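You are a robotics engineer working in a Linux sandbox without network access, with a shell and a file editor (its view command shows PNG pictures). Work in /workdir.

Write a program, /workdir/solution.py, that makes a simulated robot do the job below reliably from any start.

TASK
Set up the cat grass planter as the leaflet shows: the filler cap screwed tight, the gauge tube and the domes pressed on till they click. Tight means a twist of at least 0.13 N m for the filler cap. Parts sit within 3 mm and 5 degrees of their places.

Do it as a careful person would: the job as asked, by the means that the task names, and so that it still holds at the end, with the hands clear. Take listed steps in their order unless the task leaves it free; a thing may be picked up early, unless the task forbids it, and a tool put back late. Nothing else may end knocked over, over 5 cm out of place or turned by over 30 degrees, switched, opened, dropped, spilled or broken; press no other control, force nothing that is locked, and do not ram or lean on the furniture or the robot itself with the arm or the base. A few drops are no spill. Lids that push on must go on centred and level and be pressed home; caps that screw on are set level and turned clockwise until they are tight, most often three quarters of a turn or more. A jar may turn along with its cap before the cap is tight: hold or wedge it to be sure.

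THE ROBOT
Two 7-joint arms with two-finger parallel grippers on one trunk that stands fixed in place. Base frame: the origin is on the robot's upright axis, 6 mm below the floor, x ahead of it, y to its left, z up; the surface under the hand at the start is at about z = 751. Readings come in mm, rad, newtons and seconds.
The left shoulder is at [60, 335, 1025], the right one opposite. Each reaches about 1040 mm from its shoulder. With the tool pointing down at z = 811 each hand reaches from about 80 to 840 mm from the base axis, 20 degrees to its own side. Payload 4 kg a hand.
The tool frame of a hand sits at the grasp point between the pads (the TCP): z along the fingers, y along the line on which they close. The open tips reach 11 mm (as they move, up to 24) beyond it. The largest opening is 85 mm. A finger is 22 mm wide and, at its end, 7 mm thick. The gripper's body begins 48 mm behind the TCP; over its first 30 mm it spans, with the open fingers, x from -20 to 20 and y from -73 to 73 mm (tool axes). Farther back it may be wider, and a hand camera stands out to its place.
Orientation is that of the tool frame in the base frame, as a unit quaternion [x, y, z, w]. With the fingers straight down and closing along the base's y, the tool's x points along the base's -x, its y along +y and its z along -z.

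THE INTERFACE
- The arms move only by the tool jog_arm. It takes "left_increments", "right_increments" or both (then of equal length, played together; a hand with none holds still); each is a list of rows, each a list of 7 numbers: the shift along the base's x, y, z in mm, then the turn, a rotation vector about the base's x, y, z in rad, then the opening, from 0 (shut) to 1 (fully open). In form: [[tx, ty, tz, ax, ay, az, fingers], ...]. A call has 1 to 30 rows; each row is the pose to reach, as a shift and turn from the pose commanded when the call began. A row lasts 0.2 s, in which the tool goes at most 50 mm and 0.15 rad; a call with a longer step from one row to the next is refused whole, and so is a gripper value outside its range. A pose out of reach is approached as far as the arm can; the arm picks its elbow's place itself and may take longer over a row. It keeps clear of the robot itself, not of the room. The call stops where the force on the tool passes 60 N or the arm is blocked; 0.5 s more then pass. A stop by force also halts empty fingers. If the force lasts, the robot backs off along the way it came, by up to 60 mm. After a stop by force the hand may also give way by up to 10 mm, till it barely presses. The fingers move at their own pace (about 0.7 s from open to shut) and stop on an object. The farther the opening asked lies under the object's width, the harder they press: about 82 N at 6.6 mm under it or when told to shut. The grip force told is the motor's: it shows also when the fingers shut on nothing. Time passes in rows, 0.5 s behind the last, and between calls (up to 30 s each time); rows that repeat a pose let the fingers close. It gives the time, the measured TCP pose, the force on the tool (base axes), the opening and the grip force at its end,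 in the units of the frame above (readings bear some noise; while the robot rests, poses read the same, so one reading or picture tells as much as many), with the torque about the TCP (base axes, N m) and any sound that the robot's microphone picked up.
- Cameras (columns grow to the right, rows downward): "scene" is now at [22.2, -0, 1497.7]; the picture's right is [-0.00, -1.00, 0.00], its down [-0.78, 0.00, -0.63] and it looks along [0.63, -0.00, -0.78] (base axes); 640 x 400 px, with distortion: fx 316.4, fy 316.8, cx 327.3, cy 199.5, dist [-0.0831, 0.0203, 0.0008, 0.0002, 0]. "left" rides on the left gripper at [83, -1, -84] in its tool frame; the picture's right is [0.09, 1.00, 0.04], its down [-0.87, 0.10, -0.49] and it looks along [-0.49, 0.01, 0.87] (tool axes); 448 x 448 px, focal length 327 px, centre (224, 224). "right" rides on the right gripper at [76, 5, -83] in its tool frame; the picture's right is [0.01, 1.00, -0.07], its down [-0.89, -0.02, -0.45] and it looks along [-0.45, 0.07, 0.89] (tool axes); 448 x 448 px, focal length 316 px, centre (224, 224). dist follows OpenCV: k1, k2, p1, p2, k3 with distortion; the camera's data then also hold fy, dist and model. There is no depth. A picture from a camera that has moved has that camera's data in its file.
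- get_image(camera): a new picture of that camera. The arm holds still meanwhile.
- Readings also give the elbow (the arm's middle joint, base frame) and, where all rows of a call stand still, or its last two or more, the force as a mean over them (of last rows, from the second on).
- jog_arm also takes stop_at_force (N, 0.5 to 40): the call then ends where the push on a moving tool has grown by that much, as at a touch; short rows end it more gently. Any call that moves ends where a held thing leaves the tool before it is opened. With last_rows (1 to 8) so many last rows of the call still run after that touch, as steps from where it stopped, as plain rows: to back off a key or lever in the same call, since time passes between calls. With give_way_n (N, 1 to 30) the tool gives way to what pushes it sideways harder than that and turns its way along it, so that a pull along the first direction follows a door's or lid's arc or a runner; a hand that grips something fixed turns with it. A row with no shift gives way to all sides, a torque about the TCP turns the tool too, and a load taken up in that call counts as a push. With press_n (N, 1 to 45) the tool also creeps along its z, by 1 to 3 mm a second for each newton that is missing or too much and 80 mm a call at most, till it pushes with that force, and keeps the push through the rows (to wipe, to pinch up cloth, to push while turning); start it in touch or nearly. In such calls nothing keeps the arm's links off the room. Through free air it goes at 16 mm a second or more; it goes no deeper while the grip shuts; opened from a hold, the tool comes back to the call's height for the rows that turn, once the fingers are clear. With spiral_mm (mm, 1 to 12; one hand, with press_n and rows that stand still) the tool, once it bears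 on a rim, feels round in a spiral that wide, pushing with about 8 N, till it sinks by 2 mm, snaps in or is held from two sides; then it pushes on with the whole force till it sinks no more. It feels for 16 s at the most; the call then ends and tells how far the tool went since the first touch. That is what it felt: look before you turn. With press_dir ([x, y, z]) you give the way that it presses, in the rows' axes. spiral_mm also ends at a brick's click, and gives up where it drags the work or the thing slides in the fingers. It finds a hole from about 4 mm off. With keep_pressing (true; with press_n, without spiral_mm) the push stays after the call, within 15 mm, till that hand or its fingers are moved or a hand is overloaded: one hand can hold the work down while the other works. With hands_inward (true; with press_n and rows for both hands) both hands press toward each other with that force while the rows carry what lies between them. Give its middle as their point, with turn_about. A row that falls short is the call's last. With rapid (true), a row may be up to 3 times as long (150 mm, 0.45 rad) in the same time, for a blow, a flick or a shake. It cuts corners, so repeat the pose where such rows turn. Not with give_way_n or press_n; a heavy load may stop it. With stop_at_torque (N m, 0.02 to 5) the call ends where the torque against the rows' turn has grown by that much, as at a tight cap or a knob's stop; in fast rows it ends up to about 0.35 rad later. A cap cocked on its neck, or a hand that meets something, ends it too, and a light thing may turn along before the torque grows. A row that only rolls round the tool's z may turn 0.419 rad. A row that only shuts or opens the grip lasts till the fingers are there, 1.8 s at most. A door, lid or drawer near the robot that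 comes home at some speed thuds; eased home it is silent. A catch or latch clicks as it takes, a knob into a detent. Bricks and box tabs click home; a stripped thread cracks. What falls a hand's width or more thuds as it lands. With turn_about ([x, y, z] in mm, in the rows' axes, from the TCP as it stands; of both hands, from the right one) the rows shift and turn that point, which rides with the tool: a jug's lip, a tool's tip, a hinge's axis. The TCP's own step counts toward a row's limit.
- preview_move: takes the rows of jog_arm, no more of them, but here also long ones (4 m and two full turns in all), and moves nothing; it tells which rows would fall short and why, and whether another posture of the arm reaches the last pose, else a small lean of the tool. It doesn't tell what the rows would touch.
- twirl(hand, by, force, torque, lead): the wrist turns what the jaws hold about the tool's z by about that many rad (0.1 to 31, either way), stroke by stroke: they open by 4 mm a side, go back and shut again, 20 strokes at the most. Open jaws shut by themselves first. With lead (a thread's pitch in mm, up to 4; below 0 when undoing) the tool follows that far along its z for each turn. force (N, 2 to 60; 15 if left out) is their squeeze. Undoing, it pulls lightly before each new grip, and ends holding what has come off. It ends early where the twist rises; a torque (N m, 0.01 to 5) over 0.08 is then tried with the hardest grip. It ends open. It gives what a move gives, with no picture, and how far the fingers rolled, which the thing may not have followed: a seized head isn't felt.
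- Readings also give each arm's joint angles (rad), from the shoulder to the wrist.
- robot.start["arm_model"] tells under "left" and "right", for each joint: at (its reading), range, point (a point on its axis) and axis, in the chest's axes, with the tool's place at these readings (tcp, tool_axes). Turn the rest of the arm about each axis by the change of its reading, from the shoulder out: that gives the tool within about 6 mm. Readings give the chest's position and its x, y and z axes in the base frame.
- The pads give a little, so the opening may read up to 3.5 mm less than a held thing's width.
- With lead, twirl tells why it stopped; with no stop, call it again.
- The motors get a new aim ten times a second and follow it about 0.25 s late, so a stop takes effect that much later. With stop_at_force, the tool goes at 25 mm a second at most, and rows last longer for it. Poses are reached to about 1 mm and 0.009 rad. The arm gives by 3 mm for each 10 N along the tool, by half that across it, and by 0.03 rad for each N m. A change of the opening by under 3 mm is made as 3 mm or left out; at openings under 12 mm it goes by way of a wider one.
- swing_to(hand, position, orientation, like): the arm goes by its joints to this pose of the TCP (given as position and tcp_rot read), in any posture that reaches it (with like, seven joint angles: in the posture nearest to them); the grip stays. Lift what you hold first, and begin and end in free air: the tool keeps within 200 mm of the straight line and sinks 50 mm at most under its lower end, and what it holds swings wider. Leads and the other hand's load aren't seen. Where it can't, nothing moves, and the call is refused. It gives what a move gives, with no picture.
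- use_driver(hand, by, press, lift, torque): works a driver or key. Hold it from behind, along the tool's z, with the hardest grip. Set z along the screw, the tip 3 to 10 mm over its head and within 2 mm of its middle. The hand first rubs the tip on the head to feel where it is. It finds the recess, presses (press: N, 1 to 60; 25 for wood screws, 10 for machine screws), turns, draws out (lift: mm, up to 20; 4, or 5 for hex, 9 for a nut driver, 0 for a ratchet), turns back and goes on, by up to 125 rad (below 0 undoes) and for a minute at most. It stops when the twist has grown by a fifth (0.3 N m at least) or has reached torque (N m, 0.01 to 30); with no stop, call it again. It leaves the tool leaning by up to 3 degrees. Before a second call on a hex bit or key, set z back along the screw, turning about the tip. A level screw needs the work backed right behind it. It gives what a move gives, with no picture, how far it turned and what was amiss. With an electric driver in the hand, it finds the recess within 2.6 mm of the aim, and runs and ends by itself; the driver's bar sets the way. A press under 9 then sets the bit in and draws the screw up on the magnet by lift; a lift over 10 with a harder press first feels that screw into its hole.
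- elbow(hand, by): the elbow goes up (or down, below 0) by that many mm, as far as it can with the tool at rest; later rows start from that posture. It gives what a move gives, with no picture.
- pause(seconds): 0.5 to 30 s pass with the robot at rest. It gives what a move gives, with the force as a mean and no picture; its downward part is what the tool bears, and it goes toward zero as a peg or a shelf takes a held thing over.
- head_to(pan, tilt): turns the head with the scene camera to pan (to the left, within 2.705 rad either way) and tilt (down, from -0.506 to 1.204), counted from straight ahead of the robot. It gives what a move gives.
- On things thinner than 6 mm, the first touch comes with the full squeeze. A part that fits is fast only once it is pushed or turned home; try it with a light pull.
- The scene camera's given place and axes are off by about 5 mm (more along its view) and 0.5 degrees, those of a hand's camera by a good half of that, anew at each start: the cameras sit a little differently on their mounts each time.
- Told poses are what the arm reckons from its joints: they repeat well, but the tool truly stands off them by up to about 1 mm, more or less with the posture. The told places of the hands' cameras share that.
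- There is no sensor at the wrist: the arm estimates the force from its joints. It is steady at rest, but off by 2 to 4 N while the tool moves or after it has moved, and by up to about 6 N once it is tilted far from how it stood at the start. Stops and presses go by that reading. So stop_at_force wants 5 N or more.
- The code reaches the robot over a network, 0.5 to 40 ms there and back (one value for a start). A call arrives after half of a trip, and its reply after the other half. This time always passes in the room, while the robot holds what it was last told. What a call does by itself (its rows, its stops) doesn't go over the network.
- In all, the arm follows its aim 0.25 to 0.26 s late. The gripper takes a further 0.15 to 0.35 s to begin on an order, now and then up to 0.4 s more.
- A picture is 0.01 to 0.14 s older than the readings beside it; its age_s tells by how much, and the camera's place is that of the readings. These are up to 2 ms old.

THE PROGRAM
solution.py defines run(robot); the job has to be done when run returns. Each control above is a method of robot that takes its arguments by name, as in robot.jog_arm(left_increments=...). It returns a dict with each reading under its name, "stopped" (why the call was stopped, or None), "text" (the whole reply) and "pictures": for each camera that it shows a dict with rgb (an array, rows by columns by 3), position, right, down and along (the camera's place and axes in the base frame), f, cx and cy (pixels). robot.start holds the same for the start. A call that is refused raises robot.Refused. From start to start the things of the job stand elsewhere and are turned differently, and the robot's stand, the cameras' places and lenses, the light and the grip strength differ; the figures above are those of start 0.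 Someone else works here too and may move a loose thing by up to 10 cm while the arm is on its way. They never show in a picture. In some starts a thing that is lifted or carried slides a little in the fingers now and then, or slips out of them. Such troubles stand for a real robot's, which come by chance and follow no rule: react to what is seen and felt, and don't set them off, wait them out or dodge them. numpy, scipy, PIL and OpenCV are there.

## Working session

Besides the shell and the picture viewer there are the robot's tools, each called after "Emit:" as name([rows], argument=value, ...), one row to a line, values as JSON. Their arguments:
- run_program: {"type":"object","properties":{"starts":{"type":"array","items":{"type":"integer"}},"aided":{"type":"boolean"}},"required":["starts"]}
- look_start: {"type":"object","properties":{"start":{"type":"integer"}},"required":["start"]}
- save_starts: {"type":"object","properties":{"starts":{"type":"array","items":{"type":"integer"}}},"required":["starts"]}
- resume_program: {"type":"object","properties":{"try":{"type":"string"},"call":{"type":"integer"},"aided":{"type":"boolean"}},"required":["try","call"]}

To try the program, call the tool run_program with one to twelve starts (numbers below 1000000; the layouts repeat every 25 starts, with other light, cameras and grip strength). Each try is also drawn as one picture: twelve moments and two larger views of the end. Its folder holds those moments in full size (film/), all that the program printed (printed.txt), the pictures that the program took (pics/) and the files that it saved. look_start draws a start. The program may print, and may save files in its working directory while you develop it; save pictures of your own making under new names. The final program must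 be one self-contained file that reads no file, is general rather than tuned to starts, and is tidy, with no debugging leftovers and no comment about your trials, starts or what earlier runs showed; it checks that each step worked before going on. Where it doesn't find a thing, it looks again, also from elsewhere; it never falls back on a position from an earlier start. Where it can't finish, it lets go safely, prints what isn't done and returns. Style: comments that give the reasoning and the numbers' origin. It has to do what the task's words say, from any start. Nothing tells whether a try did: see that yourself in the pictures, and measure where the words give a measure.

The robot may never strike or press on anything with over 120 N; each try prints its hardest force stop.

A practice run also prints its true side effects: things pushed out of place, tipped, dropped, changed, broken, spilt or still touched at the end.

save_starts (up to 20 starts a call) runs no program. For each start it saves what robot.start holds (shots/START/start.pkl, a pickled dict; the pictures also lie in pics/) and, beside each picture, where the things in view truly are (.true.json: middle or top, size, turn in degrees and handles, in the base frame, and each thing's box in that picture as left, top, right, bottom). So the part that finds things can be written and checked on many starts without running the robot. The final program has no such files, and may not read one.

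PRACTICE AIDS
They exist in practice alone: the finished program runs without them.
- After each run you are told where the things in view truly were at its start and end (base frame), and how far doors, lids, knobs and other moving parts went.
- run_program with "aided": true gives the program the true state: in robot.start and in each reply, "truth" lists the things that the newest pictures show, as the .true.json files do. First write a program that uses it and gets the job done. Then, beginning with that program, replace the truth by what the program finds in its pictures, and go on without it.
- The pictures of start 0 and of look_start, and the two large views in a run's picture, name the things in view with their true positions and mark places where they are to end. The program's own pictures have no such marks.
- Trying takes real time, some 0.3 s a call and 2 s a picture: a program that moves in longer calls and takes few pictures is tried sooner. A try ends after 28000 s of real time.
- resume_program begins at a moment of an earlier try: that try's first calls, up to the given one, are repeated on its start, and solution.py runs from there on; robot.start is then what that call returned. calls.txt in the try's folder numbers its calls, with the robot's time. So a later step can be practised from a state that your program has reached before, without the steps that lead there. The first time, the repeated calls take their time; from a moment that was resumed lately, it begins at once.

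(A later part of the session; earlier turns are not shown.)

```bash
cd /workdir && cat src/f_find.py src/g_bench.py
```

```text
# ---------------------------------------------------------------- finding things

SIGHT = 520.0       # farther off than this, a part is too few pixels wide to be told for sure


def middle(shape, pose):
    return pose(UP * shape.height / 2)


def end_for_end(shape, pose):
    return pose * Pose(UP * shape.height, turn([np.pi, 0, 0]))


def beyond_board(board, points):
    """How far the points lie outside the board's edge (negative on the board)."""
    return (np.abs(board.local(points)[..., :2]) - BOARD_HALF).max(-1)


def floor_at(board, points):
    return board.p[2] - BOARD_THICK * (beyond_board(board, points) > 0)


def in_sight(view, shape, pose):
    """Whether the picture shows the part from near enough, and from at least 30 degrees above."""
    ray = view.camera.p - pose.p
    near = np.linalg.norm(ray) < min(SIGHT, 2 * ray[2])
    return near and view.shows(pose(shape.skin)).mean() > (0.3 if shape is DECK else 0.75)


def likeness(view, shape, pose):
    """How much the picture looks like this part at this pose, by outline and by colour, 0 to 1."""
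    skin = pose(shape.skin)
    skin = skin[view.shows(skin)]
    if len(skin) < 3:
        return 0.0
    tint = view.sample(view.tinted(shape), view.project(skin)[None]).mean()
    return float(view.score(shape, pose, np.zeros((1, 3)))[0] * min(1.0, tint / (0.3 if shape.clear else 0.6)))


def suggest(view, shape, rests, grounds):
    """Poses, likeliest first, at which the picture may show the part in one of these rest poses.
    Each ground is a height and a test for the points that it lies under."""
    tinted = view.tinted(shape)
    pixels = 2 * np.argwhere(cv2.blur(tinted, (15, 15))[::2, ::2] > 0.15)[:, ::-1]
    tile = pixels // 64 @ [1, 100]
    found = []
    for rest, (z, under) in product(rests, grounds):
        up = middle(shape, rest)[2]
        spots = view.on_plane(pixels, z + up) - UP * up
        possible = under(spots) & (np.linalg.norm(spots - view.camera.p, axis=1) < SIGHT)
        for t in np.unique(tile[possible]):
            near = spots[possible & (tile == t)]
            near = near[view.sample(tinted, view.project(rest(shape.skin) + near[:, None])).mean(1) > 0.45]
            if len(near):
                centre = near.mean(0)
                score = view.score(shape, rest.moved(centre), near - centre)
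                found.append((score.max(), rest.moved(near[score.argmax()])))
    return [pose for score, pose in sorted(found, key=lambda f: -f[0]) if score > 0.4]


def fit_round(views, shape, pose, height=0.5, lean=rad(0.3)):
    """Fits a round part, with this much doubt about its height and lean; returns pose and likeness."""
    def model(x):
        moved = pose.moved(x[:3], x[3:], middle(shape, pose))
        return [(view, view.camera, shape, moved) for view in views]
    x, _ = fit(model, [4, 4, height, lean, lean, rad(10) * np.sin(pose.lean) + 1e-4], (5, 3, 2))
    pose = model(x)[0][3]
    return pose, np.mean(sorted(likeness(view, shape, pose) for view in views)[-2:])


def near_edge(board, shape, pose):
    return -12 < beyond_board(board, middle(shape, pose)) < shape.radius + 15


def settle(views, board, shape, pose):
    """Fits a loose round part to the views that show it, in a pose in which it can rest."""
    views = [view for view in views if in_sight(view, shape, pose)]
    if not views:
        return pose, 0.0
    if not near_edge(board, shape, pose):
        return fit_round(views, shape, pose)
    if pose.lean > rad(50):
        return fit_round(views, shape, pose, 4, rad(5))
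    # Near the board's edge it stands on the board, on the table, or leans from the one to the other.
    # Where its top is, which shows best, tells which of these can be.
    r, h = shape.radius_at(0), shape.height - 3
    top = fit_round(views, shape, pose, 4, rad(8))[0](UP * h)
    at = board.local(top)
    outward = board.R @ (at - np.clip(at, [-BOARD_HALF[0], -BOARD_HALF[1], -999], [*BOARD_HALF, 999]))
    over, options = np.linalg.norm(outward), []
    if not 5 < over < r - 3:
        flat, quality = fit_round(views, shape, Pose([*top[:2], board.p[2] - BOARD_THICK * (over > 5)]))
        options.append((quality - 0.05, flat, quality))
    if over > 5:
        chord = (over + r + np.sqrt(max((over + r) ** 2 - 4 * BOARD_THICK * h, 0))) / 2
        sine = min(BOARD_THICK / chord, 0.45)
        leaning = shape.resting(unit(outward) * sine + UP * np.sqrt(1 - sine ** 2))
        leaning = leaning.moved([*(top - leaning(UP * h))[:2], board.p[2] - BOARD_THICK])
        leaning, quality = fit_round(views, shape, leaning, 0.7, rad(1))
        options.append((quality, leaning, quality))
    return max(options, key=lambda option: option[0])[1:]


def sweep(view, shapes, centre, shifts, count, yaws=rad(np.arange(-180, 0, 3))):
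    """The likeliest level poses of something long, tried at every shift and heading."""
    score = np.array([sum(view.score(shape, Pose(centre, turn(UP * yaw)), shifts, 1.5) for shape in shapes) for yaw in yaws])
    for _ in range(count):
        a, i = np.unravel_index(score.argmax(), score.shape)
        yield Pose(centre + shifts[i], turn(UP * yaws[a]))
        score[:, np.linalg.norm(shifts - shifts[i], axis=1) < 20] = 0


def fit_level(views, shapes, pose, spread, reaches=(5, 3, 2)):
    """Fits x, y, z and heading; returns the pose and the share of its edges that was found."""
    def model(x):
        moved = pose.moved(x[:3], UP * x[3])
        return [(view, view.camera, shape, moved) for view in views for shape in shapes]
    x, found = fit(model, spread, reaches)
    return pose.moved(x[:3], UP * x[3]), np.mean(found)


def either_way(views, shape, pose, spread):
    """Fits something that looks nearly the same end for end, whichever way suits better."""
    return max((fit_level(views, [shape], pose.moved(0, UP * yaw), spread) for yaw in (0, np.pi)), key=lambda f: f[1])


def refine(views, shape, pose):
    if shape is DECK:
        return fit_level(views, [DECK], pose, [3, 3, 0.5, rad(2)])
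    return fit_round(views, shape, pose)


def refind(views, shape, pose):
    """Fits a part where it was, unless it has clearly rolled or been nudged a little way from there."""
    shifts = grid(*[np.arange(-15, 16, 1.5)] * 2)
    shift = shifts[sum(view.score(shape, pose, shifts) for view in views).argmax()]
    stayed = refine(views, shape, pose)
    rolled = refine(views, shape, pose.moved(shift)) if np.linalg.norm(shift) > 2.5 else stayed
    return rolled if rolled[1] > max(stayed[1] + 0.15, 0.45) else stayed


def balance_on_board(view, board):
    """Takes the board's grey as neutral, which removes the camera's colour cast and exposure."""
    points = board(grid(np.arange(-395, 400, 10), np.arange(-155, 160, 10)))
    points = points[view.shows(points)]
    if len(points) > 20:
        colours = view.sample(view.raw, view.project(points)[None])[0] + 1
        alike = np.abs(np.log(colours[:, None] / colours[::10])).max(-1) < 0.12
        pale = np.ptp(colours[::10], axis=1) < 0.3 * colours[::10].max(1)
        dark = colours[::10].mean(1) < 165
        view.balance(np.median(colours[alike[:, (alike.sum(0) * (0.05 + pale * dark)).argmax()]], 0))


def calibrate(views, trough):
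    """Finds how a hand's camera truly sits, from the pads and from the trough seen from several sides.
    Returns the camera's pose against its told one, and the trough's pose."""
    shifts = grid(*[np.arange(-7, 7.1, 0.7)] * 2, np.arange(-13.5, 14, 1.5))
    mount = Pose(shifts[sum(view.score(PADS, view.tool, -shifts @ view.told.R.T) for view in views).argmax()])
    for view in views:
        view.camera = view.told * mount
    shifts = grid(*[np.arange(-70, 71, 2.5)] * 2, (-8, 0, 8))
    turns = [trough.moved(0, UP * yaw) for yaw in rad([-2, -1, 0, 1, 2])]
    score = np.array([sum(view.score(TROUGH, pose, shifts, 1.5) for view in views[-3:]) for pose in turns])
    a, i = np.unravel_index(score.argmax(), score.shape)

    def unpack(x):
        return mount.moved(x[:3], x[3:6]), turns[a].moved(shifts[i] + x[6:9], UP * x[9])

    def model(x):
        sits, pose = unpack(x)
        return [(view, view.told * sits, *seen) for view in views for seen in ((PADS, view.tool), (TROUGH, pose))]
    x, found = fit(model, [2, 2, 2] + [rad(0.35)] * 3 + [4, 4, 6, rad(1)], (7, 5, 4, 2.5, 2))
    log("calibration", np.round(found, 2))
    if np.mean(found[-5::2]) < 0.4:
        raise Trouble("the trough doesn't show where the head saw it")
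    for view, camera, _, _ in model(x):
        view.camera = camera
    return unpack(x)


# ---------------------------------------------------------------- what lies where

# How many of each there are, and the likeness from which one is believed; clutter stays below it.
# Plain ones come first, so that a pot's inside or shadow isn't taken for a pellet or a dome.
KIT = {DECK: (1, 0.55), POT: (3, 0.62), CAP: (1, 0.6), FLOAT: (1, 0.6), PELLET: (3, 0.62), TUBE: (1, 0.45), DOME: (3, 0.42)}

# The leaflet's steps. x is the place along the trough, z the height of the part's underside over
# the board once it is set in, and entry how much higher it may first meet something on its way down.
Seat = namedtuple("Seat", "name shape x z entry")
POT_HUES = {"yellow pot": 52, "green pot": 120, "orange pot": 27}       # from the filler to the gauge
STEPS = ([Seat("float", FLOAT, GAUGE, 8.0, 22), Seat("deck", DECK, 0.0, 56.0, 27),
          Seat("filler cap", CAP, FILLER, 80.0, 6), Seat("gauge tube", TUBE, GAUGE, 75.5, 14)] +
         [Seat(name, POT, x, 33.6, 40) for name, x in zip(POT_HUES, HOLES)] +
         [Seat(f"pellet in the {name}", PELLET, x, 38.3, 55) for name, x in zip(POT_HUES, HOLES)] +
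         [Seat(f"dome on the {name}", DOME, x, 88.3, 17) for name, x in zip(POT_HUES, HOLES)])


class Thing:
    """A part of the kit."""

    def __init__(self, shape, pose, hue=0.0):
        self.shape, self.pose, self.hue = shape, pose, hue
        self.sure = True        # false while it has gone from its place, which is still kept clear of
        self.plain = True       # false if it may lie askew, and wants a close look before it is taken
        self.views = []         # the pictures of that close look
        self.hold = None        # its pose in the tool while a hand has it
        self.taken = None       # the same, as it was when the fingers closed
        self.seat = None
        self.fast = False       # screwed tight or clicked on

    @property
    def middle(self):
        return middle(self.shape, self.pose)

    def reverse(self):
        """Notes that the part in the hand is the other way up than was thought."""
        self.pose, self.hold, self.taken = (end_for_end(self.shape, p) for p in (self.pose, self.hold, self.taken))


class Bench:
    """The board, the trough, which begins in its middle, and the parts seen so far."""

    def __init__(self, board):
        self.board, self.trough, self.things = board, board, []
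        self.mirages = []       # shapes and places that a closer look didn't bear out

    def loose(self, shape=None):
        return [t for t in self.things if shape in (None, t.shape) and not t.seat and not t.hold]

    def seated(self, shape, x):
        return next((t for t in self.things if t.seat and t.shape is shape and t.seat.x == x), None)

    def missing(self, shape):
        return KIT[shape][0] - sum(t.sure for t in self.things if t.shape is shape)

    def suited(self, seat):
        """The loose parts that may go in the seat. Pots are told apart by the order of their hues."""
        if seat.shape is not POT:
            return self.loose(seat.shape)
        pots = sorted((t for t in self.things if t.shape is POT), key=lambda t: t.hue)
        return [pots[sorted(POT_HUES, key=POT_HUES.get).index(seat.name)]] if len(pots) == 3 else []

    def top(self):
        """The height of the tallest thing; a standing float counts even before it is seen."""
        return max([self.board.p[2] + FLOAT.height] + [t.pose(t.shape.hull)[:, 2].max() for t in self.things if not t.hold])

    def skyline(self):
        """A function that tells the height of whatever is within about 10 mm of the spots under
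        some points. Off the board, and on it while a part is missing, anything may stand."""
        def cells(points):
            return np.clip(self.board.local(points)[..., :2] / 2 + 400, 0, 799).astype(np.int32)

        rim = TROUGH.edges[:, 2] > 50
        solids = [self.board(grid((-490, 490), (-700, 220)))] if not any(map(self.missing, KIT)) else []
        if solids:
            solids += [self.trough(TROUGH.edges[rim, :3]), self.trough(grid((-155, 155), (-50, 50), (6,)))]
            solids += [self.board(circle(18, 12, x, y)[:, :3]) for x, y in RING_PLACES]
            solids += [t.pose(t.shape.hull) for t in self.things if not t.hold]
        heights = np.full((800, 800), self.top(), np.float32)
        for points in sorted(solids, key=lambda points: points[:, 2].max()):
            cv2.fillConvexPoly(heights, cv2.convexHull(cells(points)), float(points[:, 2].max()))
        heights = cv2.dilate(heights, cv2.getStructuringElement(cv2.MORPH_ELLIPSE, (11, 11)))
        return lambda points: heights.T[tuple(np.moveaxis(cells(points), -1, 0))]

    def clearance(self, points, ignore=(), fixtures=True):
        """How near the points come to any part, and to the trough and the board's rings."""
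        solids = [(t.shape.bulk, t.pose, t.shape.radius + t.shape.height) for t in self.things
                  if t not in ignore and not t.hold]
        solids += [(TROUGH.bulk, self.trough, 180), (RINGS, self.board, 380)] * fixtures
        nearest, points = 99.0, points[points[:, 2] < self.board.p[2] + 150]
        for bulk, pose, size in solids:
            near = points[np.abs(points - pose.p).max(1) < size + 45]
            nearest = bulk(pose.local(near)).min(initial=nearest)
        return nearest

    # ---- the planter

    @property
    def base(self):
        """The pose of what shows best of the planter: the trough, or the deck once that is on."""
        deck = self.seated(DECK, 0)
        return deck.pose if deck else self.trough

    def over_planter(self, points):
        return (np.abs(self.trough.local(points)[..., :2]) < (147, 29)).all(-1)

    def seat_pose(self, seat):
        pot = self.seated(POT, seat.x)
        spot = pot.pose.p if pot else self.base([seat.x, 0, 0])
        return Pose([*spot[:2], self.board.p[2] + seat.z], self.base.R)

    def free_seats(self, shape):
        return [seat for seat in STEPS if seat.shape is shape and not self.seated(shape, seat.x)]

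    def seat_of(self, thing):
        """The seat in which a loose part rightly sits, as it may after slipping from the fingers; or None."""
        for seat in self.free_seats(thing.shape):
            target = self.seat_pose(seat)
            turned = thing.shape is DECK and thing.pose.R[:, 0] @ target.R[:, 0] < np.cos(rad(1.5))
            there = np.linalg.norm(thing.middle - middle(thing.shape, target)) < 3 and thing.pose.lean < rad(5)
            if there and not turned and thing in self.suited(seat):
                return seat
        return None

    def planter(self, only=None):
        """The planter, as far as it is built, as one shape in the base's frame; with the edges of
        only one part if so asked. Long edges are thinned out, as they look alike all along.
        The tube and the domes show too faintly to count, and so does what is behind them."""
        shape = DECK if self.seated(DECK, 0) else TROUGH
        parts = [(t, self.base.inverse() * t.pose) for t in self.things if t.seat and t.shape is not DECK]
        lengthwise = np.abs(shape.edges[:, 3]) == 1
        edges = [] if only else [shape.edges[lengthwise][::2], shape.edges[~lengthwise]]
        for thing, pose in parts:
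            own = np.hstack([pose(thing.shape.edges[:, :3]), thing.shape.edges[:, 3:] @ pose.R.T])
            edges += [own[own[:, 2] > 25]] * (only in (None, thing) and thing.shape not in (TUBE, DOME))
        bulks = [lambda P, bulk=t.shape.bulk, pose=pose: bulk(pose.local(P)) for t, pose in parts]
        return Shape(union(shape.bulk, *bulks), edges, shade=shape.shade)

    def track(self, view, far=False):
        """Measures the planter's place afresh, near its last one or far round; tells whether it was
        found. The trough slides easily, and this also takes out the arm's error in this posture."""
        shape, base = self.planter(), self.base
        if far:
            guesses = sweep(view, [shape], base.p, grid(*[np.arange(-130, 131, 3)] * 2), 5,
                            heading(base.R[:, 0]) + rad(np.arange(-40, 41, 2)))
        else:
            shifts = grid(np.arange(-18, 19, 1.5), np.arange(-12, 13, 1.5)) @ base.R.T
            guesses = base, base.moved(shifts[view.score(shape, base, shifts).argmax()])
        fits = [fit_level([view], [shape], guess, [1.5, 1.5, 0.4, rad(1)]) for guess in guesses]
        pose, found = max(fits, key=lambda f: f[1] - 0.005 * min(np.linalg.norm(f[0].p - base.p), 15))
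        log("base", pose.p - base.p, f"{np.degrees(wrap(heading(pose.R[:, 0]) - heading(base.R[:, 0]))):.2f} q {found:.2f}")
        if found < (0.35 if np.linalg.norm(pose.p - base.p) < 3 else 0.45):
            return False
        change = pose * base.inverse()
        change.p[2] = 0
        self.trough = change * self.trough
        for thing in self.things:
            if thing.seat:
                thing.pose = change * thing.pose
        return True

    def centre(self, view, thing):
        """Measures where a part sits within the play of its seat; tells whether it was seen there."""
        if thing.shape is DECK:
            pose, found = fit_level([view], [DECK], thing.pose, [1, 1, 0.01, rad(0.3)])
            shift = pose.p - thing.pose.p
        else:
            pose, found = fit_level([view], [self.planter(thing)], self.base, [0.8, 0.8, 0.01, 1e-5])
            shift = pose.p - self.base.p
        log("centre", NAMES[thing.shape], shift, f"q {found:.2f}")
        if found > 0.3:
            thing.pose = thing.pose.moved(shift)
        return found > 0.25

    # ---- the loose parts

    def verify(self, views, thing):
        """Sees whether a loose part is still there, and where exactly. A middling likeness,
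        as in the hand's shadow, changes nothing; an empty place has next to none."""
        shape, enough = thing.shape, KIT[thing.shape][1]
        pose, quality = refind(views, shape, thing.pose)
        thing.sure = quality > 0.6 * enough
        if quality < 0.85 * enough or np.linalg.norm(pose.p - thing.pose.p) > 4: log("doubt" if thing.sure else "gone", NAMES[thing.shape], thing.middle, pose.p - thing.pose.p, f"q {quality:.2f}")  # DEV
        if quality > 0.85 * enough:
            if np.linalg.norm(pose.p - thing.pose.p) > 5:
                thing.views = []
            thing.pose = refine(views + thing.views, shape, pose)[0] if thing.views else pose

    def update(self, views):
        """Checks the known parts against the pictures, then seeks those that are missing."""
        for thing in self.loose():
            clear = [view for view in views if in_sight(view, thing.shape, thing.pose) and not self.screened(view, thing)]
            if clear and thing.sure:
                self.verify(clear, thing)
        z = self.board.p[2]
        grounds = [(z, lambda P: (beyond_board(self.board, P) < 4) & ~self.over_planter(P)),
                   (z - BOARD_THICK, lambda P: np.abs(beyond_board(self.board, P) - 200) < 200)]
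        for shape in KIT:
            self.seek(views, shape, grounds)

    def seek_on_planter(self, view, shape):
        """Seeks a part that fell: in a seat, in the trough or across it, on the deck or the pots."""
        seats = [pose for pose in map(self.seat_pose, self.free_seats(shape)) if in_sight(view, shape, pose)]
        self.adopt([view], shape, [refine([view], shape, pose) for pose in seats], 0.8 * KIT[shape][1], anywhere=True)
        heights = [59] if shape is DECK else [8] if shape is FLOAT else [74, 93]
        self.seek([view], shape, [(self.board.p[2] + z, self.over_planter) for z in heights])

    def screened(self, view, thing):
        """Whether other things hide much of this one."""
        points = thing.pose(thing.shape.skin)
        others = [(t.shape, t.pose) for t in self.things if t is not thing and t.sure and
                  np.linalg.norm(t.middle - thing.middle) < 160 + t.shape.radius] + [(TROUGH, self.trough)]
        return np.any([hidden(shape.bulk, pose.local(points), pose.local(view.camera.p))
                       for shape, pose in others], axis=0).mean() > 0.3

    def vacant(self, shape, pose):
        """Whether nothing known is where this part would be."""
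        point, girth = middle(shape, pose), min(shape.radius, 14) - 5
        for t in self.things:
            at = t.pose.local(point)
            if t.shape is DECK:
                inside = (np.abs(at[:2]) < (145, 27)).all() and not t.seat
            else:
                inside = t.shape.solid(at) < girth
            if inside and t.sure and not t.hold:
                return False
        return TROUGH.bulk(self.trough.local(point)) > girth

    def mirage(self, shape, pose):
        """How often a closer look or a touch failed to find such a part there."""
        return sum(s is shape and np.linalg.norm(middle(shape, pose) - point) < 10 for s, point in self.mirages)

    def candidates(self, views, shape, rests, grounds):
        """Fitted poses of a round part with their likeness."""
        tried, found = [], []
        for view in views:
            for pose in [p for p in suggest(view, shape, rests, grounds)[:60] if self.vacant(shape, p)][:12]:
                if not any(np.linalg.norm(pose.p - p.p) < 8 and pose.axis @ p.axis > 0.9 for p in tried):
                    tried.append(pose)
                    found.append(settle(views, self.board, shape, pose))
        return found

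    @staticmethod
    def deck_candidates(views, z, under):
        found = []
        for view in views:
            spots = view.on_plane(grid(np.arange(60, 390, 4), np.arange(20, 330, 4))[:, :2], z + 18) - UP * 18
            spots = spots[under(spots)]
            if len(spots) and not any(quality > 0.65 for _, quality in found):
                centre = view.on_plane(np.array([224, 140]), z)
                found += [either_way([view], DECK, pose, [3, 3, 0.5, rad(2)])
                          for pose in sweep(view, [DECK], centre, spots - centre, 2) if view.shows(pose(DECK.skin)).mean() > 0.9]
        return found

    def seek(self, views, shape, grounds):
        """Adds what it can find of the missing parts of this shape, standing or else lying."""
        if not self.missing(shape):
            return
        if shape is DECK:
            found = self.deck_candidates(views, *grounds[0])
        else:
            found = self.candidates(views, shape, [shape.resting(UP)], grounds)
            self.adopt(views, shape, found, KIT[shape][1] + (1 if shape is TUBE else 0.15))
            if self.missing(shape):
                # A dome is so round that it passes for lying from any side.
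                lying = self.candidates(views, shape, [shape.lying(yaw) for yaw in rad(np.arange(0, 360, 20))], grounds)
                found += [(pose, quality - 0.15 * (shape is DOME)) for pose, quality in lying]
        self.adopt(views, shape, found, KIT[shape][1])

    def adopt(self, views, shape, found, enough, anywhere=False):
        for pose, quality in sorted(found, key=lambda f: -f[1]):
            believed = quality > enough + 0.1 * self.mirage(shape, pose)
            if believed and self.missing(shape) and (anywhere or self.vacant(shape, pose)):
                thing = Thing(shape, pose, self.hue(views, pose) if shape is POT else 0.0)
                gone = [t for t in self.loose(shape) if not t.sure]
                if gone:
                    old = min(gone, key=lambda t: np.linalg.norm(t.middle - thing.middle) + 20 * abs(t.hue - thing.hue))
                    self.things.remove(old)
                    # The tube's ends look alike, but rolling or being shifted doesn't swap them.
                    if shape is TUBE and old.pose.axis @ pose.axis < -0.7:
                        thing.pose = end_for_end(shape, pose)
                thing.plain = not gone and pose.lean < 0.07 and (shape is DECK or not near_edge(self.board, shape, pose))
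                thing.plain |= self.mirage(shape, pose) > 1     # it keeps showing, so the fingers shall decide
                self.things.append(thing)
                log("found", NAMES[shape], thing.middle.round(), f"lean {np.degrees(pose.lean):.0f} q {quality:.2f} hue {thing.hue:.0f}")

    def propped(self, thing, pose):
        """Whether the part could rest in this pose, against something else."""
        hull = pose(thing.shape.hull)
        held_up = self.clearance(hull, [thing]) < 4 or near_edge(self.board, thing.shape, pose)
        return held_up and (hull[:, 2] > floor_at(self.board, hull) - 4).mean() > 0.95

    def examine(self, thing, views):
        """Finds from pictures from two sides how a part lies; it may lean on anything."""
        shape, enough = thing.shape, KIT[thing.shape][1]
        views = [view for view in views if in_sight(view, shape, thing.pose)]
        pose, quality = refind(views, shape, thing.pose) if views else (thing.pose, 0.0)
        if views and shape is DECK:
            pose, quality = fit_level(views, [DECK], pose, [3, 3, 4, rad(2)])
        elif views:
            start = pose if np.linalg.norm(pose.p - thing.pose.p) > 4 else thing.pose
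            guesses = [start] + [end_for_end(shape, start)] * bool(start.lean > 1 and shape is not TUBE)
            # From one side alone, a standing tube and a lying one look alike.
            rests = [shape.resting(UP)] if start.lean > 1 else [shape.lying(yaw) for yaw in rad(np.arange(0, 180, 20))]
            spot = np.array([*thing.middle[:2], floor_at(self.board, thing.middle)])
            fits = [settle(views, self.board, shape, guess)
                    for guess in guesses + [rest.moved(spot) for rest in rests if shape is TUBE]]
            free = [fit_round(views, shape, guess.moved(0, tip, middle(shape, guess)), 6, rad(12))
                    for guess in guesses for tip in [0 * UP, *(0.3 * level(a) for a in rad([0, 90, 180, 270]))]]
            log("examine", np.round([q for _, q in fits + free], 2), [int(self.propped(thing, p)) for p, _ in free])
            # A free fit always does a little better, so it has to do clearly better to be believed.
            fits += [(pose, quality - 0.07) for pose, quality in free if self.propped(thing, pose)]
            pose, quality = max(fits, key=lambda f: f[1])
        log("examined", NAMES[shape], middle(shape, pose), f"lean {np.degrees(pose.lean):.0f} to {np.degrees(heading(pose.axis)):.0f} q {quality:.2f}")
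        thing.sure = quality > 0.8 * enough
        if thing.sure:
            thing.pose, thing.views, thing.plain = pose, views, True
        else:
            self.mirages.append((shape, thing.middle))

    @staticmethod
    def hue(views, pose):
        collar = pose(circle(17, 54)[:, :3])
        return np.median([view.sample(view.hsv, np.round(view.project(collar))[None])[0, :, 0]
                          for view in views if in_sight(view, POT, pose)] or 0)
```

```bash
cd /workdir && cat src/h_plan.py
```

```text
# ---------------------------------------------------------------- choosing a hand and a grasp

# height: where the pads bear on the part. lowest: how far down on it their corners may come and still
# clear its seat. width: what the gap reads on it. squeeze: how much less is asked; 3.6 mm gives
# 20 to 25 N, and less on the peat, which is soft.
Grip = namedtuple("Grip", "height lowest width squeeze")
GRIPS = {FLOAT: Grip(70, 60, 12.0, 3.6), DECK: Grip(14, 7.5, 54.0, 5.5), CAP: Grip(11, 3, 31.5, 3.6),
         TUBE: Grip(25, 8, 25.7, 3.6), POT: Grip(49, 42, 43.7, 3.6), PELLET: Grip(61, 55.5, 26.0, 4.4),
         DOME: Grip(20, 8, 43.8, 3.6)}
PAD_DEPTH = 6.0             # from the finger tips to the point that bears on the part
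YAWS = rad(np.arange(-180, 180, 15))

Plan = namedtuple("Plan", "cost hand thing pick opening target place seat")


@lru_cache(maxsize=None)
def hand_skin(gap):
    """Points all over the fingers, the gripper's body, its plug and its camera, in the tool frame."""
    points = [grid((-20, 0, 20), np.linspace(-60, 60, 9), (-50, -78)),
              grid((-57, -45, -33), (-20, 0, 20), (-90, -110, -130)),
              grid(np.linspace(40, 100, 6), (-14, 0, 14), (-87, -106, -125))]
    points += [circle(45, z)[::8, :3] for z in (-85, -115, -150, -190)]
    for corners, step in zip(finger_blocks(gap), (4, 9, 12, 12) * 2):
        outline = corners[::2]
        rim = np.vstack([outline] + [line(a, b, step)[:, :3] for a, b in zip(outline, np.roll(outline, 1, 0))])
        points += [rim * (across, 1, 1) for across in np.linspace(-1, 1, 5 if step < 5 else 3)]
    return np.vstack(points)


def corner_drop(tilt):
    """How far a tilted finger's lowest corner is below the point that bears."""
    return PAD_DEPTH * np.cos(tilt) + 10 * abs(np.sin(tilt))


def tool_at(point, yaw, tilt, gap):
    """The tool's pose when its pads bear at the point."""
    R = tool_axes(yaw, tilt)
    return Pose(point - (tip_reach(gap) - PAD_DEPTH) * R[:, 2], R)


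def endwise(hold):
    """Whether a part is held by its two ends; hold is its pose in the tool."""
    return abs(hold.axis[1]) > 0.7


def span(shape, hold):
    return shape.height if endwise(hold) else GRIPS[shape].width


def tool_for(hold, target, yaw):
    """The tool's pose, with this yaw, that brings a part to the target."""
    tilt = wrap(np.arctan2(hold.axis[0], -hold.axis[2]) - np.arctan2(target.axis @ level(yaw), target.axis[2]))
    R = tool_axes(yaw, rad(15) if endwise(hold) else tilt)
    return Pose(target.p - R @ hold.p, R)


def yaws_for(shape, hold, target):
    """The yaws with which a part can be put there: any at all for a round one that is to stand."""
    if shape is DECK:
        return [heading(target.R[:, 0]) - heading(tool_for(hold, target, 0).R @ hold.R[:, 0])]
    if np.sin(target.lean) < 0.1:
        return [] if endwise(hold) else YAWS
    return heading(target.axis) + np.array([np.sign(hold.axis[1]) * np.pi / 2] if endwise(hold) else [0, np.pi])


def gripped(thing, tool):
    """A part's pose in the tool once the pads have squared it up and centred it between them."""
    hold, centre = tool.inverse() * thing.pose, tool.local(thing.middle)
    for column in (2, 0) if thing.shape is DECK else () if endwise(hold) else (2,):
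        hold = hold.moved(0, np.cross(hold.R[:, column], unit(hold.R[:, column] * (1, 0, 1))), centre)
    return hold.moved(-centre * (0, 1, 0))


def measure_hold(view, thing, doubt):
    """Sees how the part has moved in the fingers since they took it. It can only shift and turn in
    the plane of the pads, which themselves yield a little. A long slide has to explain the picture
    better than a short one to be believed: by the doubt, and more for each mm and degree."""
    pads = UP * (tip_reach(span(thing.shape, thing.hold)) - PAD_DEPTH)
    shape, fits = HELD_DOME if thing.shape is DOME else thing.shape, []

    def slid(x):
        return thing.taken.moved(x[:3], [0, x[3], 0], pads)
    for spread, reaches in ([1.2, 0.4, 1, rad(1)], (7, 4, 2.5)), ([5, 0.4, 5, rad(8)], (14, 9, 6, 4, 2.5)):
        x, (found,) = fit(lambda x: [(view, view.camera, shape, view.tool * slid(x))], spread, reaches)
        fits.append((found - doubt * len(fits) - 0.015 * (np.linalg.norm(x[:3]) + abs(np.degrees(x[3]))), slid(x)))
        log("hold", x[:3], f"{np.degrees(x[3]):.1f} {fits[-1][0]:.2f} q {found:.2f}")
    thing.hold = max(fits, key=lambda f: f[0])[1]


class Planner:
    """Weighs the ways to take a part and to put it somewhere by the room that they leave."""

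    def __init__(self, bench):
        self.bench = bench
        self.failed = []        # hands and poses at which a move came to grief

    def above(self, tool, thing=None, hold=None, top=None):
        """The tool's pose raised so that the hand and its load pass 18 mm over everything."""
        points = hand_skin(30.0)[::3] if thing is None else np.vstack([hand_skin(30.0)[::3], hold(thing.shape.hull)])
        return tool.moved(UP * max((top or self.bench.top()) + 18 - tool.p[2] - (points @ tool.R[2]).min(), 15))

    def route(self, hand, goal):
        """The poses along which to carry the load to the goal. A part that falls far may bounce off
        the table, whose edge is just before the board's; so of a sheaf of curves, each 14 mm over
        whatever lies under it, this takes the one that keeps lowest and farthest from that edge."""
        start, board, skyline = hand.pose, self.bench.board, self.bench.skyline()
        load = hand.load.hold(hand.load.shape.hull)
        turns = np.array([pose.R for pose in [start] + hand.path(start, goal, rows=100)])
        spread = np.vstack([load, hand_skin(round(hand.gap))[::2]]) @ turns.transpose(0, 2, 1)
        s, ways = np.linspace(0, 1, len(turns))[:, None], []
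        for pull in [(start.p + goal.p) / 2, *board(grid(np.arange(-360, 361, 90), (-110, 0, 110)))]:
            way = ((1 - s) ** 2 * start.p + 2 * s * (1 - s) * pull + s ** 2 * goal.p) * (1, 1, 0)
            run = np.cumsum(np.linalg.norm(np.gradient(way, axis=0), axis=1) + 1)
            need = (skyline(way[:, None] + spread) + 14 - spread[..., 2]).max(1)
            need[[0, -1]] = np.maximum(need[[0, -1]], [start.p[2], goal.p[2]])
            way[:, 2] = (need - 2 * np.maximum(np.abs(run - run[:, None]) - 8, 0)).max(1)
            fall = way[:, 2] + spread[:, :len(load), 2].min(1) - board.p[2]
            peril = 1 + 6 * np.exp(-np.maximum(board.local(way)[:, 1] + BOARD_HALF[1], 0) / 70)
            ways.append((((fall + 10) * peril * np.gradient(run)).sum(), way))
        for _, way in sorted(ways, key=lambda w: w[0]):
            if all(hand.ease(Pose(p, R)) > -0.03 for p, R in zip(way[::4], turns[::4])):
                poses = hand.path(start, Pose(way[0], start.R), 15)
                for pose in map(Pose, way, turns):
                    if np.linalg.norm(pose.p - poses[-1].p) > 18 or np.abs(pose.R - poses[-1].R).max() > 0.06:
                        poses += hand.path(poses[-1], pose)
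                return poses + hand.path(poses[-1], pose)
        over = [self.above(pose.moved(-UP * 15), hand.load, hand.load.hold) for pose in (start, goal)]
        return hand.path(start, over[0], 20) + hand.path(*over, 30)

    def strain(self, hand, *tools):
        """A cost that grows as the arm nears its limits or twists its wrist."""
        ease = min(hand.ease(tool) for tool in tools)
        if ease < 0:
            return np.inf
        again = sum(hand is h and np.linalg.norm((t.p - tools[0].p)[:2]) < 30 and np.abs(t.R - tools[0].R).max() < 0.3
                    for h, t in self.failed)
        twist = abs(wrap(tool_angles(tools[0].R)[0] - heading(tools[0].p - hand.shoulder)))
        return 8 * max(0.35 - ease, 0) + 0.3 * twist + 4 * again

    def crowding(self, tool, gap, ignore, fixtures=True):
        """A cost that grows as the hand, coming straight down to the pose, nears other things."""
        board, skin = self.bench.board, tool(hand_skin(round(gap)))
        # The fingers may come close to the board, but not the body or the camera.
        body = skin[hand_skin(round(gap))[:, 2] < -45]
        if (skin[:, 2] < floor_at(board, skin)).any() or body[:, 2].min() < board.p[2] + 8:
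            return np.inf
        clearance = self.bench.clearance(np.vstack([skin + UP * rise for rise in (0, 10, 25, 50)]), ignore, fixtures)
        # What stands beside and behind the board hasn't been looked at, so the hand keeps away from there.
        x, y, z = board.local(body).T
        outside = max(np.abs(x[z < 170]).max(initial=0) - BOARD_HALF[0] - 70, 3 * (y.max() - BOARD_HALF[1]), 0)
        return np.inf if clearance < 0.5 else max(10 - clearance, 0) ** 2 / 15 + outside / 20

    def grasps(self, thing):
        """Lists of poses in which to take the thing, each with a cost; within a list it sits alike in the hand."""
        shape, pose, grip, board = thing.shape, thing.pose, GRIPS[thing.shape], self.bench.board

        def grasp(yaw, tilt, height=None, along=0.0, width=grip.width, lowest=1.5):
            if height is None:
                height = max(grip.height, grip.lowest + corner_drop(tilt))
            point = pose([along, 0, height])
            floor = floor_at(board, point + (width / 2 + 25) * unit(board.p - point))
            point[2] = max(point[2], floor + lowest + corner_drop(tilt))
            return tool_at(point, yaw, tilt, width)

        if shape is DECK:
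            return [(abs(along) / 30, [grasp(heading(pose.R[:, 0]) + side, tilt, along=along)])
                    for side in (0, np.pi) for tilt in rad([0, 15, 30, 45]) for along in (0, -31, 31)]
        if pose.lean < 0.07:
            return [(0, [grasp(yaw, tilt) for yaw in YAWS]) for tilt in rad([0, 10, 20, 30, 40, 50])]
        if np.sin(pose.lean) < 0.07:
            return [(0, [grasp(yaw, tilt, 0.4 * shape.height) for yaw in YAWS]) for tilt in rad([-45, -30, 30, 45, 55])]
        # The fingers close across a leaning or lying part, so that a swing of the wrist rights it.
        heights = [(0, None)] if pose.lean < rad(50) else [(0, min(grip.height, 0.8 * shape.height))]
        heights += [(0.5, 18), (1, 11), (2, 32), (2, 5)] * (shape is TUBE)
        ways = [(cost, [grasp(heading(pose.axis) + side, tilt, height)])
                for cost, height in heights for side in (0, np.pi) for tilt in rad(np.arange(-45, 61, 7.5))]
        if abs(pose.axis[2]) < 0.25 and shape.height < 70:
            # Out of a tight place, as between two of the board's rings, it comes by its ends.
            ways += [(4, [grasp(heading(pose.axis) + side, tilt, shape.height / 2, width=shape.height, lowest=14)])
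                     for side in rad([90, -90]) for tilt in rad([0, 15, 30])]
        return ways

    def picks(self, hands, thing):
        """For each hand and each way of holding the thing, the best pose and opening to take it with."""
        top = self.bench.top()
        for hand, (extra, family) in product(hands, self.grasps(thing)):
            width = span(thing.shape, family[0].inverse() * thing.pose)
            strains = [self.strain(hand, tool, self.above(tool, thing, tool.inverse() * thing.pose, top)) for tool in family]
            best = (np.inf,)
            for i, (spare, tight) in product(np.argsort(strains), [(16, 0), (10, 1), (6, 3)]):
                cost = extra + strains[i] + tight
                if cost < best[0]:
                    cost += self.crowding(family[i], width + spare, [thing])
                if cost < best[0]:
                    best = (cost, hand, family[i], width + spare)
            if best[0] < np.inf:
                yield best

    def placing(self, hand, thing, hold, start, targets, seat=None, limit=np.inf):
        """The cost, target and tool pose of the best way to put down a thing held so, if there is
        one that costs less than the limit. Each target is a pose and a cost."""
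        best, grip, top = (limit, None, None), GRIPS[thing.shape], self.bench.top()
        ignore = [thing] + [t for t in self.bench.things if seat and t.seat and (t.shape is DECK or t.seat.x == seat.x)]
        for target, extra in sorted(targets, key=lambda t: t[1]):
            options = []
            for yaw in yaws_for(thing.shape, hold, target) if extra < best[0] else ():
                tool = tool_for(hold, target, yaw)
                tilt = tool_angles(tool.R)[1]
                pads = tool(UP * (tip_reach(grip.width) - PAD_DEPTH))[2] - target.p[2]
                # Over a seat the camera has to look down, and the finger tips have to stay clear.
                apt = tilt > rad(-10) and pads - corner_drop(tilt) > grip.lowest - 2 if seat else tilt > rad(-48)
                if apt and tilt < rad(62):
                    strain = self.strain(hand, tool, self.above(tool, thing, hold, top))
                    options.append((strain + extra + 1.5 * abs(tilt - rad(15)), tool))
            for cost, tool in sorted(options, key=lambda option: option[0]):
                if cost < best[0]:
                    cost += self.crowding(tool, span(thing.shape, hold) + 9, ignore, fixtures=not seat)
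                if cost < best[0]:
                    way = hand.path(self.above(start, thing, hold, top), self.above(tool, thing, hold, top))
                    if min(hand.ease(pose) for pose in way) > -0.03:
                        best = (cost, target, tool)
        return best

    def free_spots(self, thing):
        """Places on the board with room all round, best in front of the trough; each with a cost."""
        spots = self.bench.board(grid(np.arange(-360, 361, 30), np.arange(-120, 121, 20)))
        room = np.array([self.bench.clearance(spot + grid([0], [0], [5, 20, 45]), [thing]) for spot in spots])
        cost = np.linalg.norm(spots - self.bench.board([0, -110, 0]), axis=1) / 200
        cost += np.maximum(thing.shape.radius + 40 - room, 0) / 10 + np.maximum(spots[:, 0] - 760, 0) / 40
        return [(spots[i], cost[i]) for i in np.argsort(cost) if room[i] > thing.shape.radius + 12][:20]

    def halts(self, thing):
        """Targets, with their costs, on which to put a part down so as to take it anew: the deck
        turned round, others standing, or else lying with the top toward the robot, which is how
        they are easiest to stand up."""
        if thing.shape is DECK:
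            return [(thing.pose.moved(0, UP * np.pi), 3)]
        spots = self.free_spots(thing)
        return ([(Pose(spot), cost + 3) for spot, cost in spots] +
                [(thing.shape.lying(np.pi + off).moved(spot), cost + 5 + 2 * abs(off)) for spot, cost in spots for off in YAWS[::2]])

    def choose(self, hands, things, seat=None):
        """The cheapest plan to bring one of the things to the seat, or else to a halt; or None."""
        plan = None
        for direct, thing in product((True, False) if seat else (False,), things):
            # The tube lies truly level, so it alone is held well enough to be set in as it is taken.
            ready = thing.pose.lean < 0.07 or thing.shape is TUBE
            if not ready if direct else plan and plan.cost < 4:
                continue
            targets = [(self.bench.seat_pose(seat), 0)] if direct else self.halts(thing)
            for cost, hand, pick, opening in sorted(self.picks(hands, thing), key=lambda p: p[0]):
                more, target, place = self.placing(hand, thing, pick.inverse() * thing.pose, pick, targets,
                                                   seat if direct else None, plan.cost - cost if plan else np.inf)
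                if place:
                    plan = Plan(cost + more, hand, thing, pick, opening, target, place, seat if direct else None)
        return plan

    def make_room(self, hands, thing):
        """A plan to move a near neighbour of the thing out of the way, or None."""
        others = sorted((t for t in self.bench.loose() if t is not thing and t.sure and t.shape is not DECK),
                        key=lambda t: np.linalg.norm(t.middle - thing.middle))
        plans = (self.choose(hands, [t]) for t in others if np.linalg.norm(t.middle - thing.middle) < 90)
        return next((plan for plan in plans if plan), None)
```

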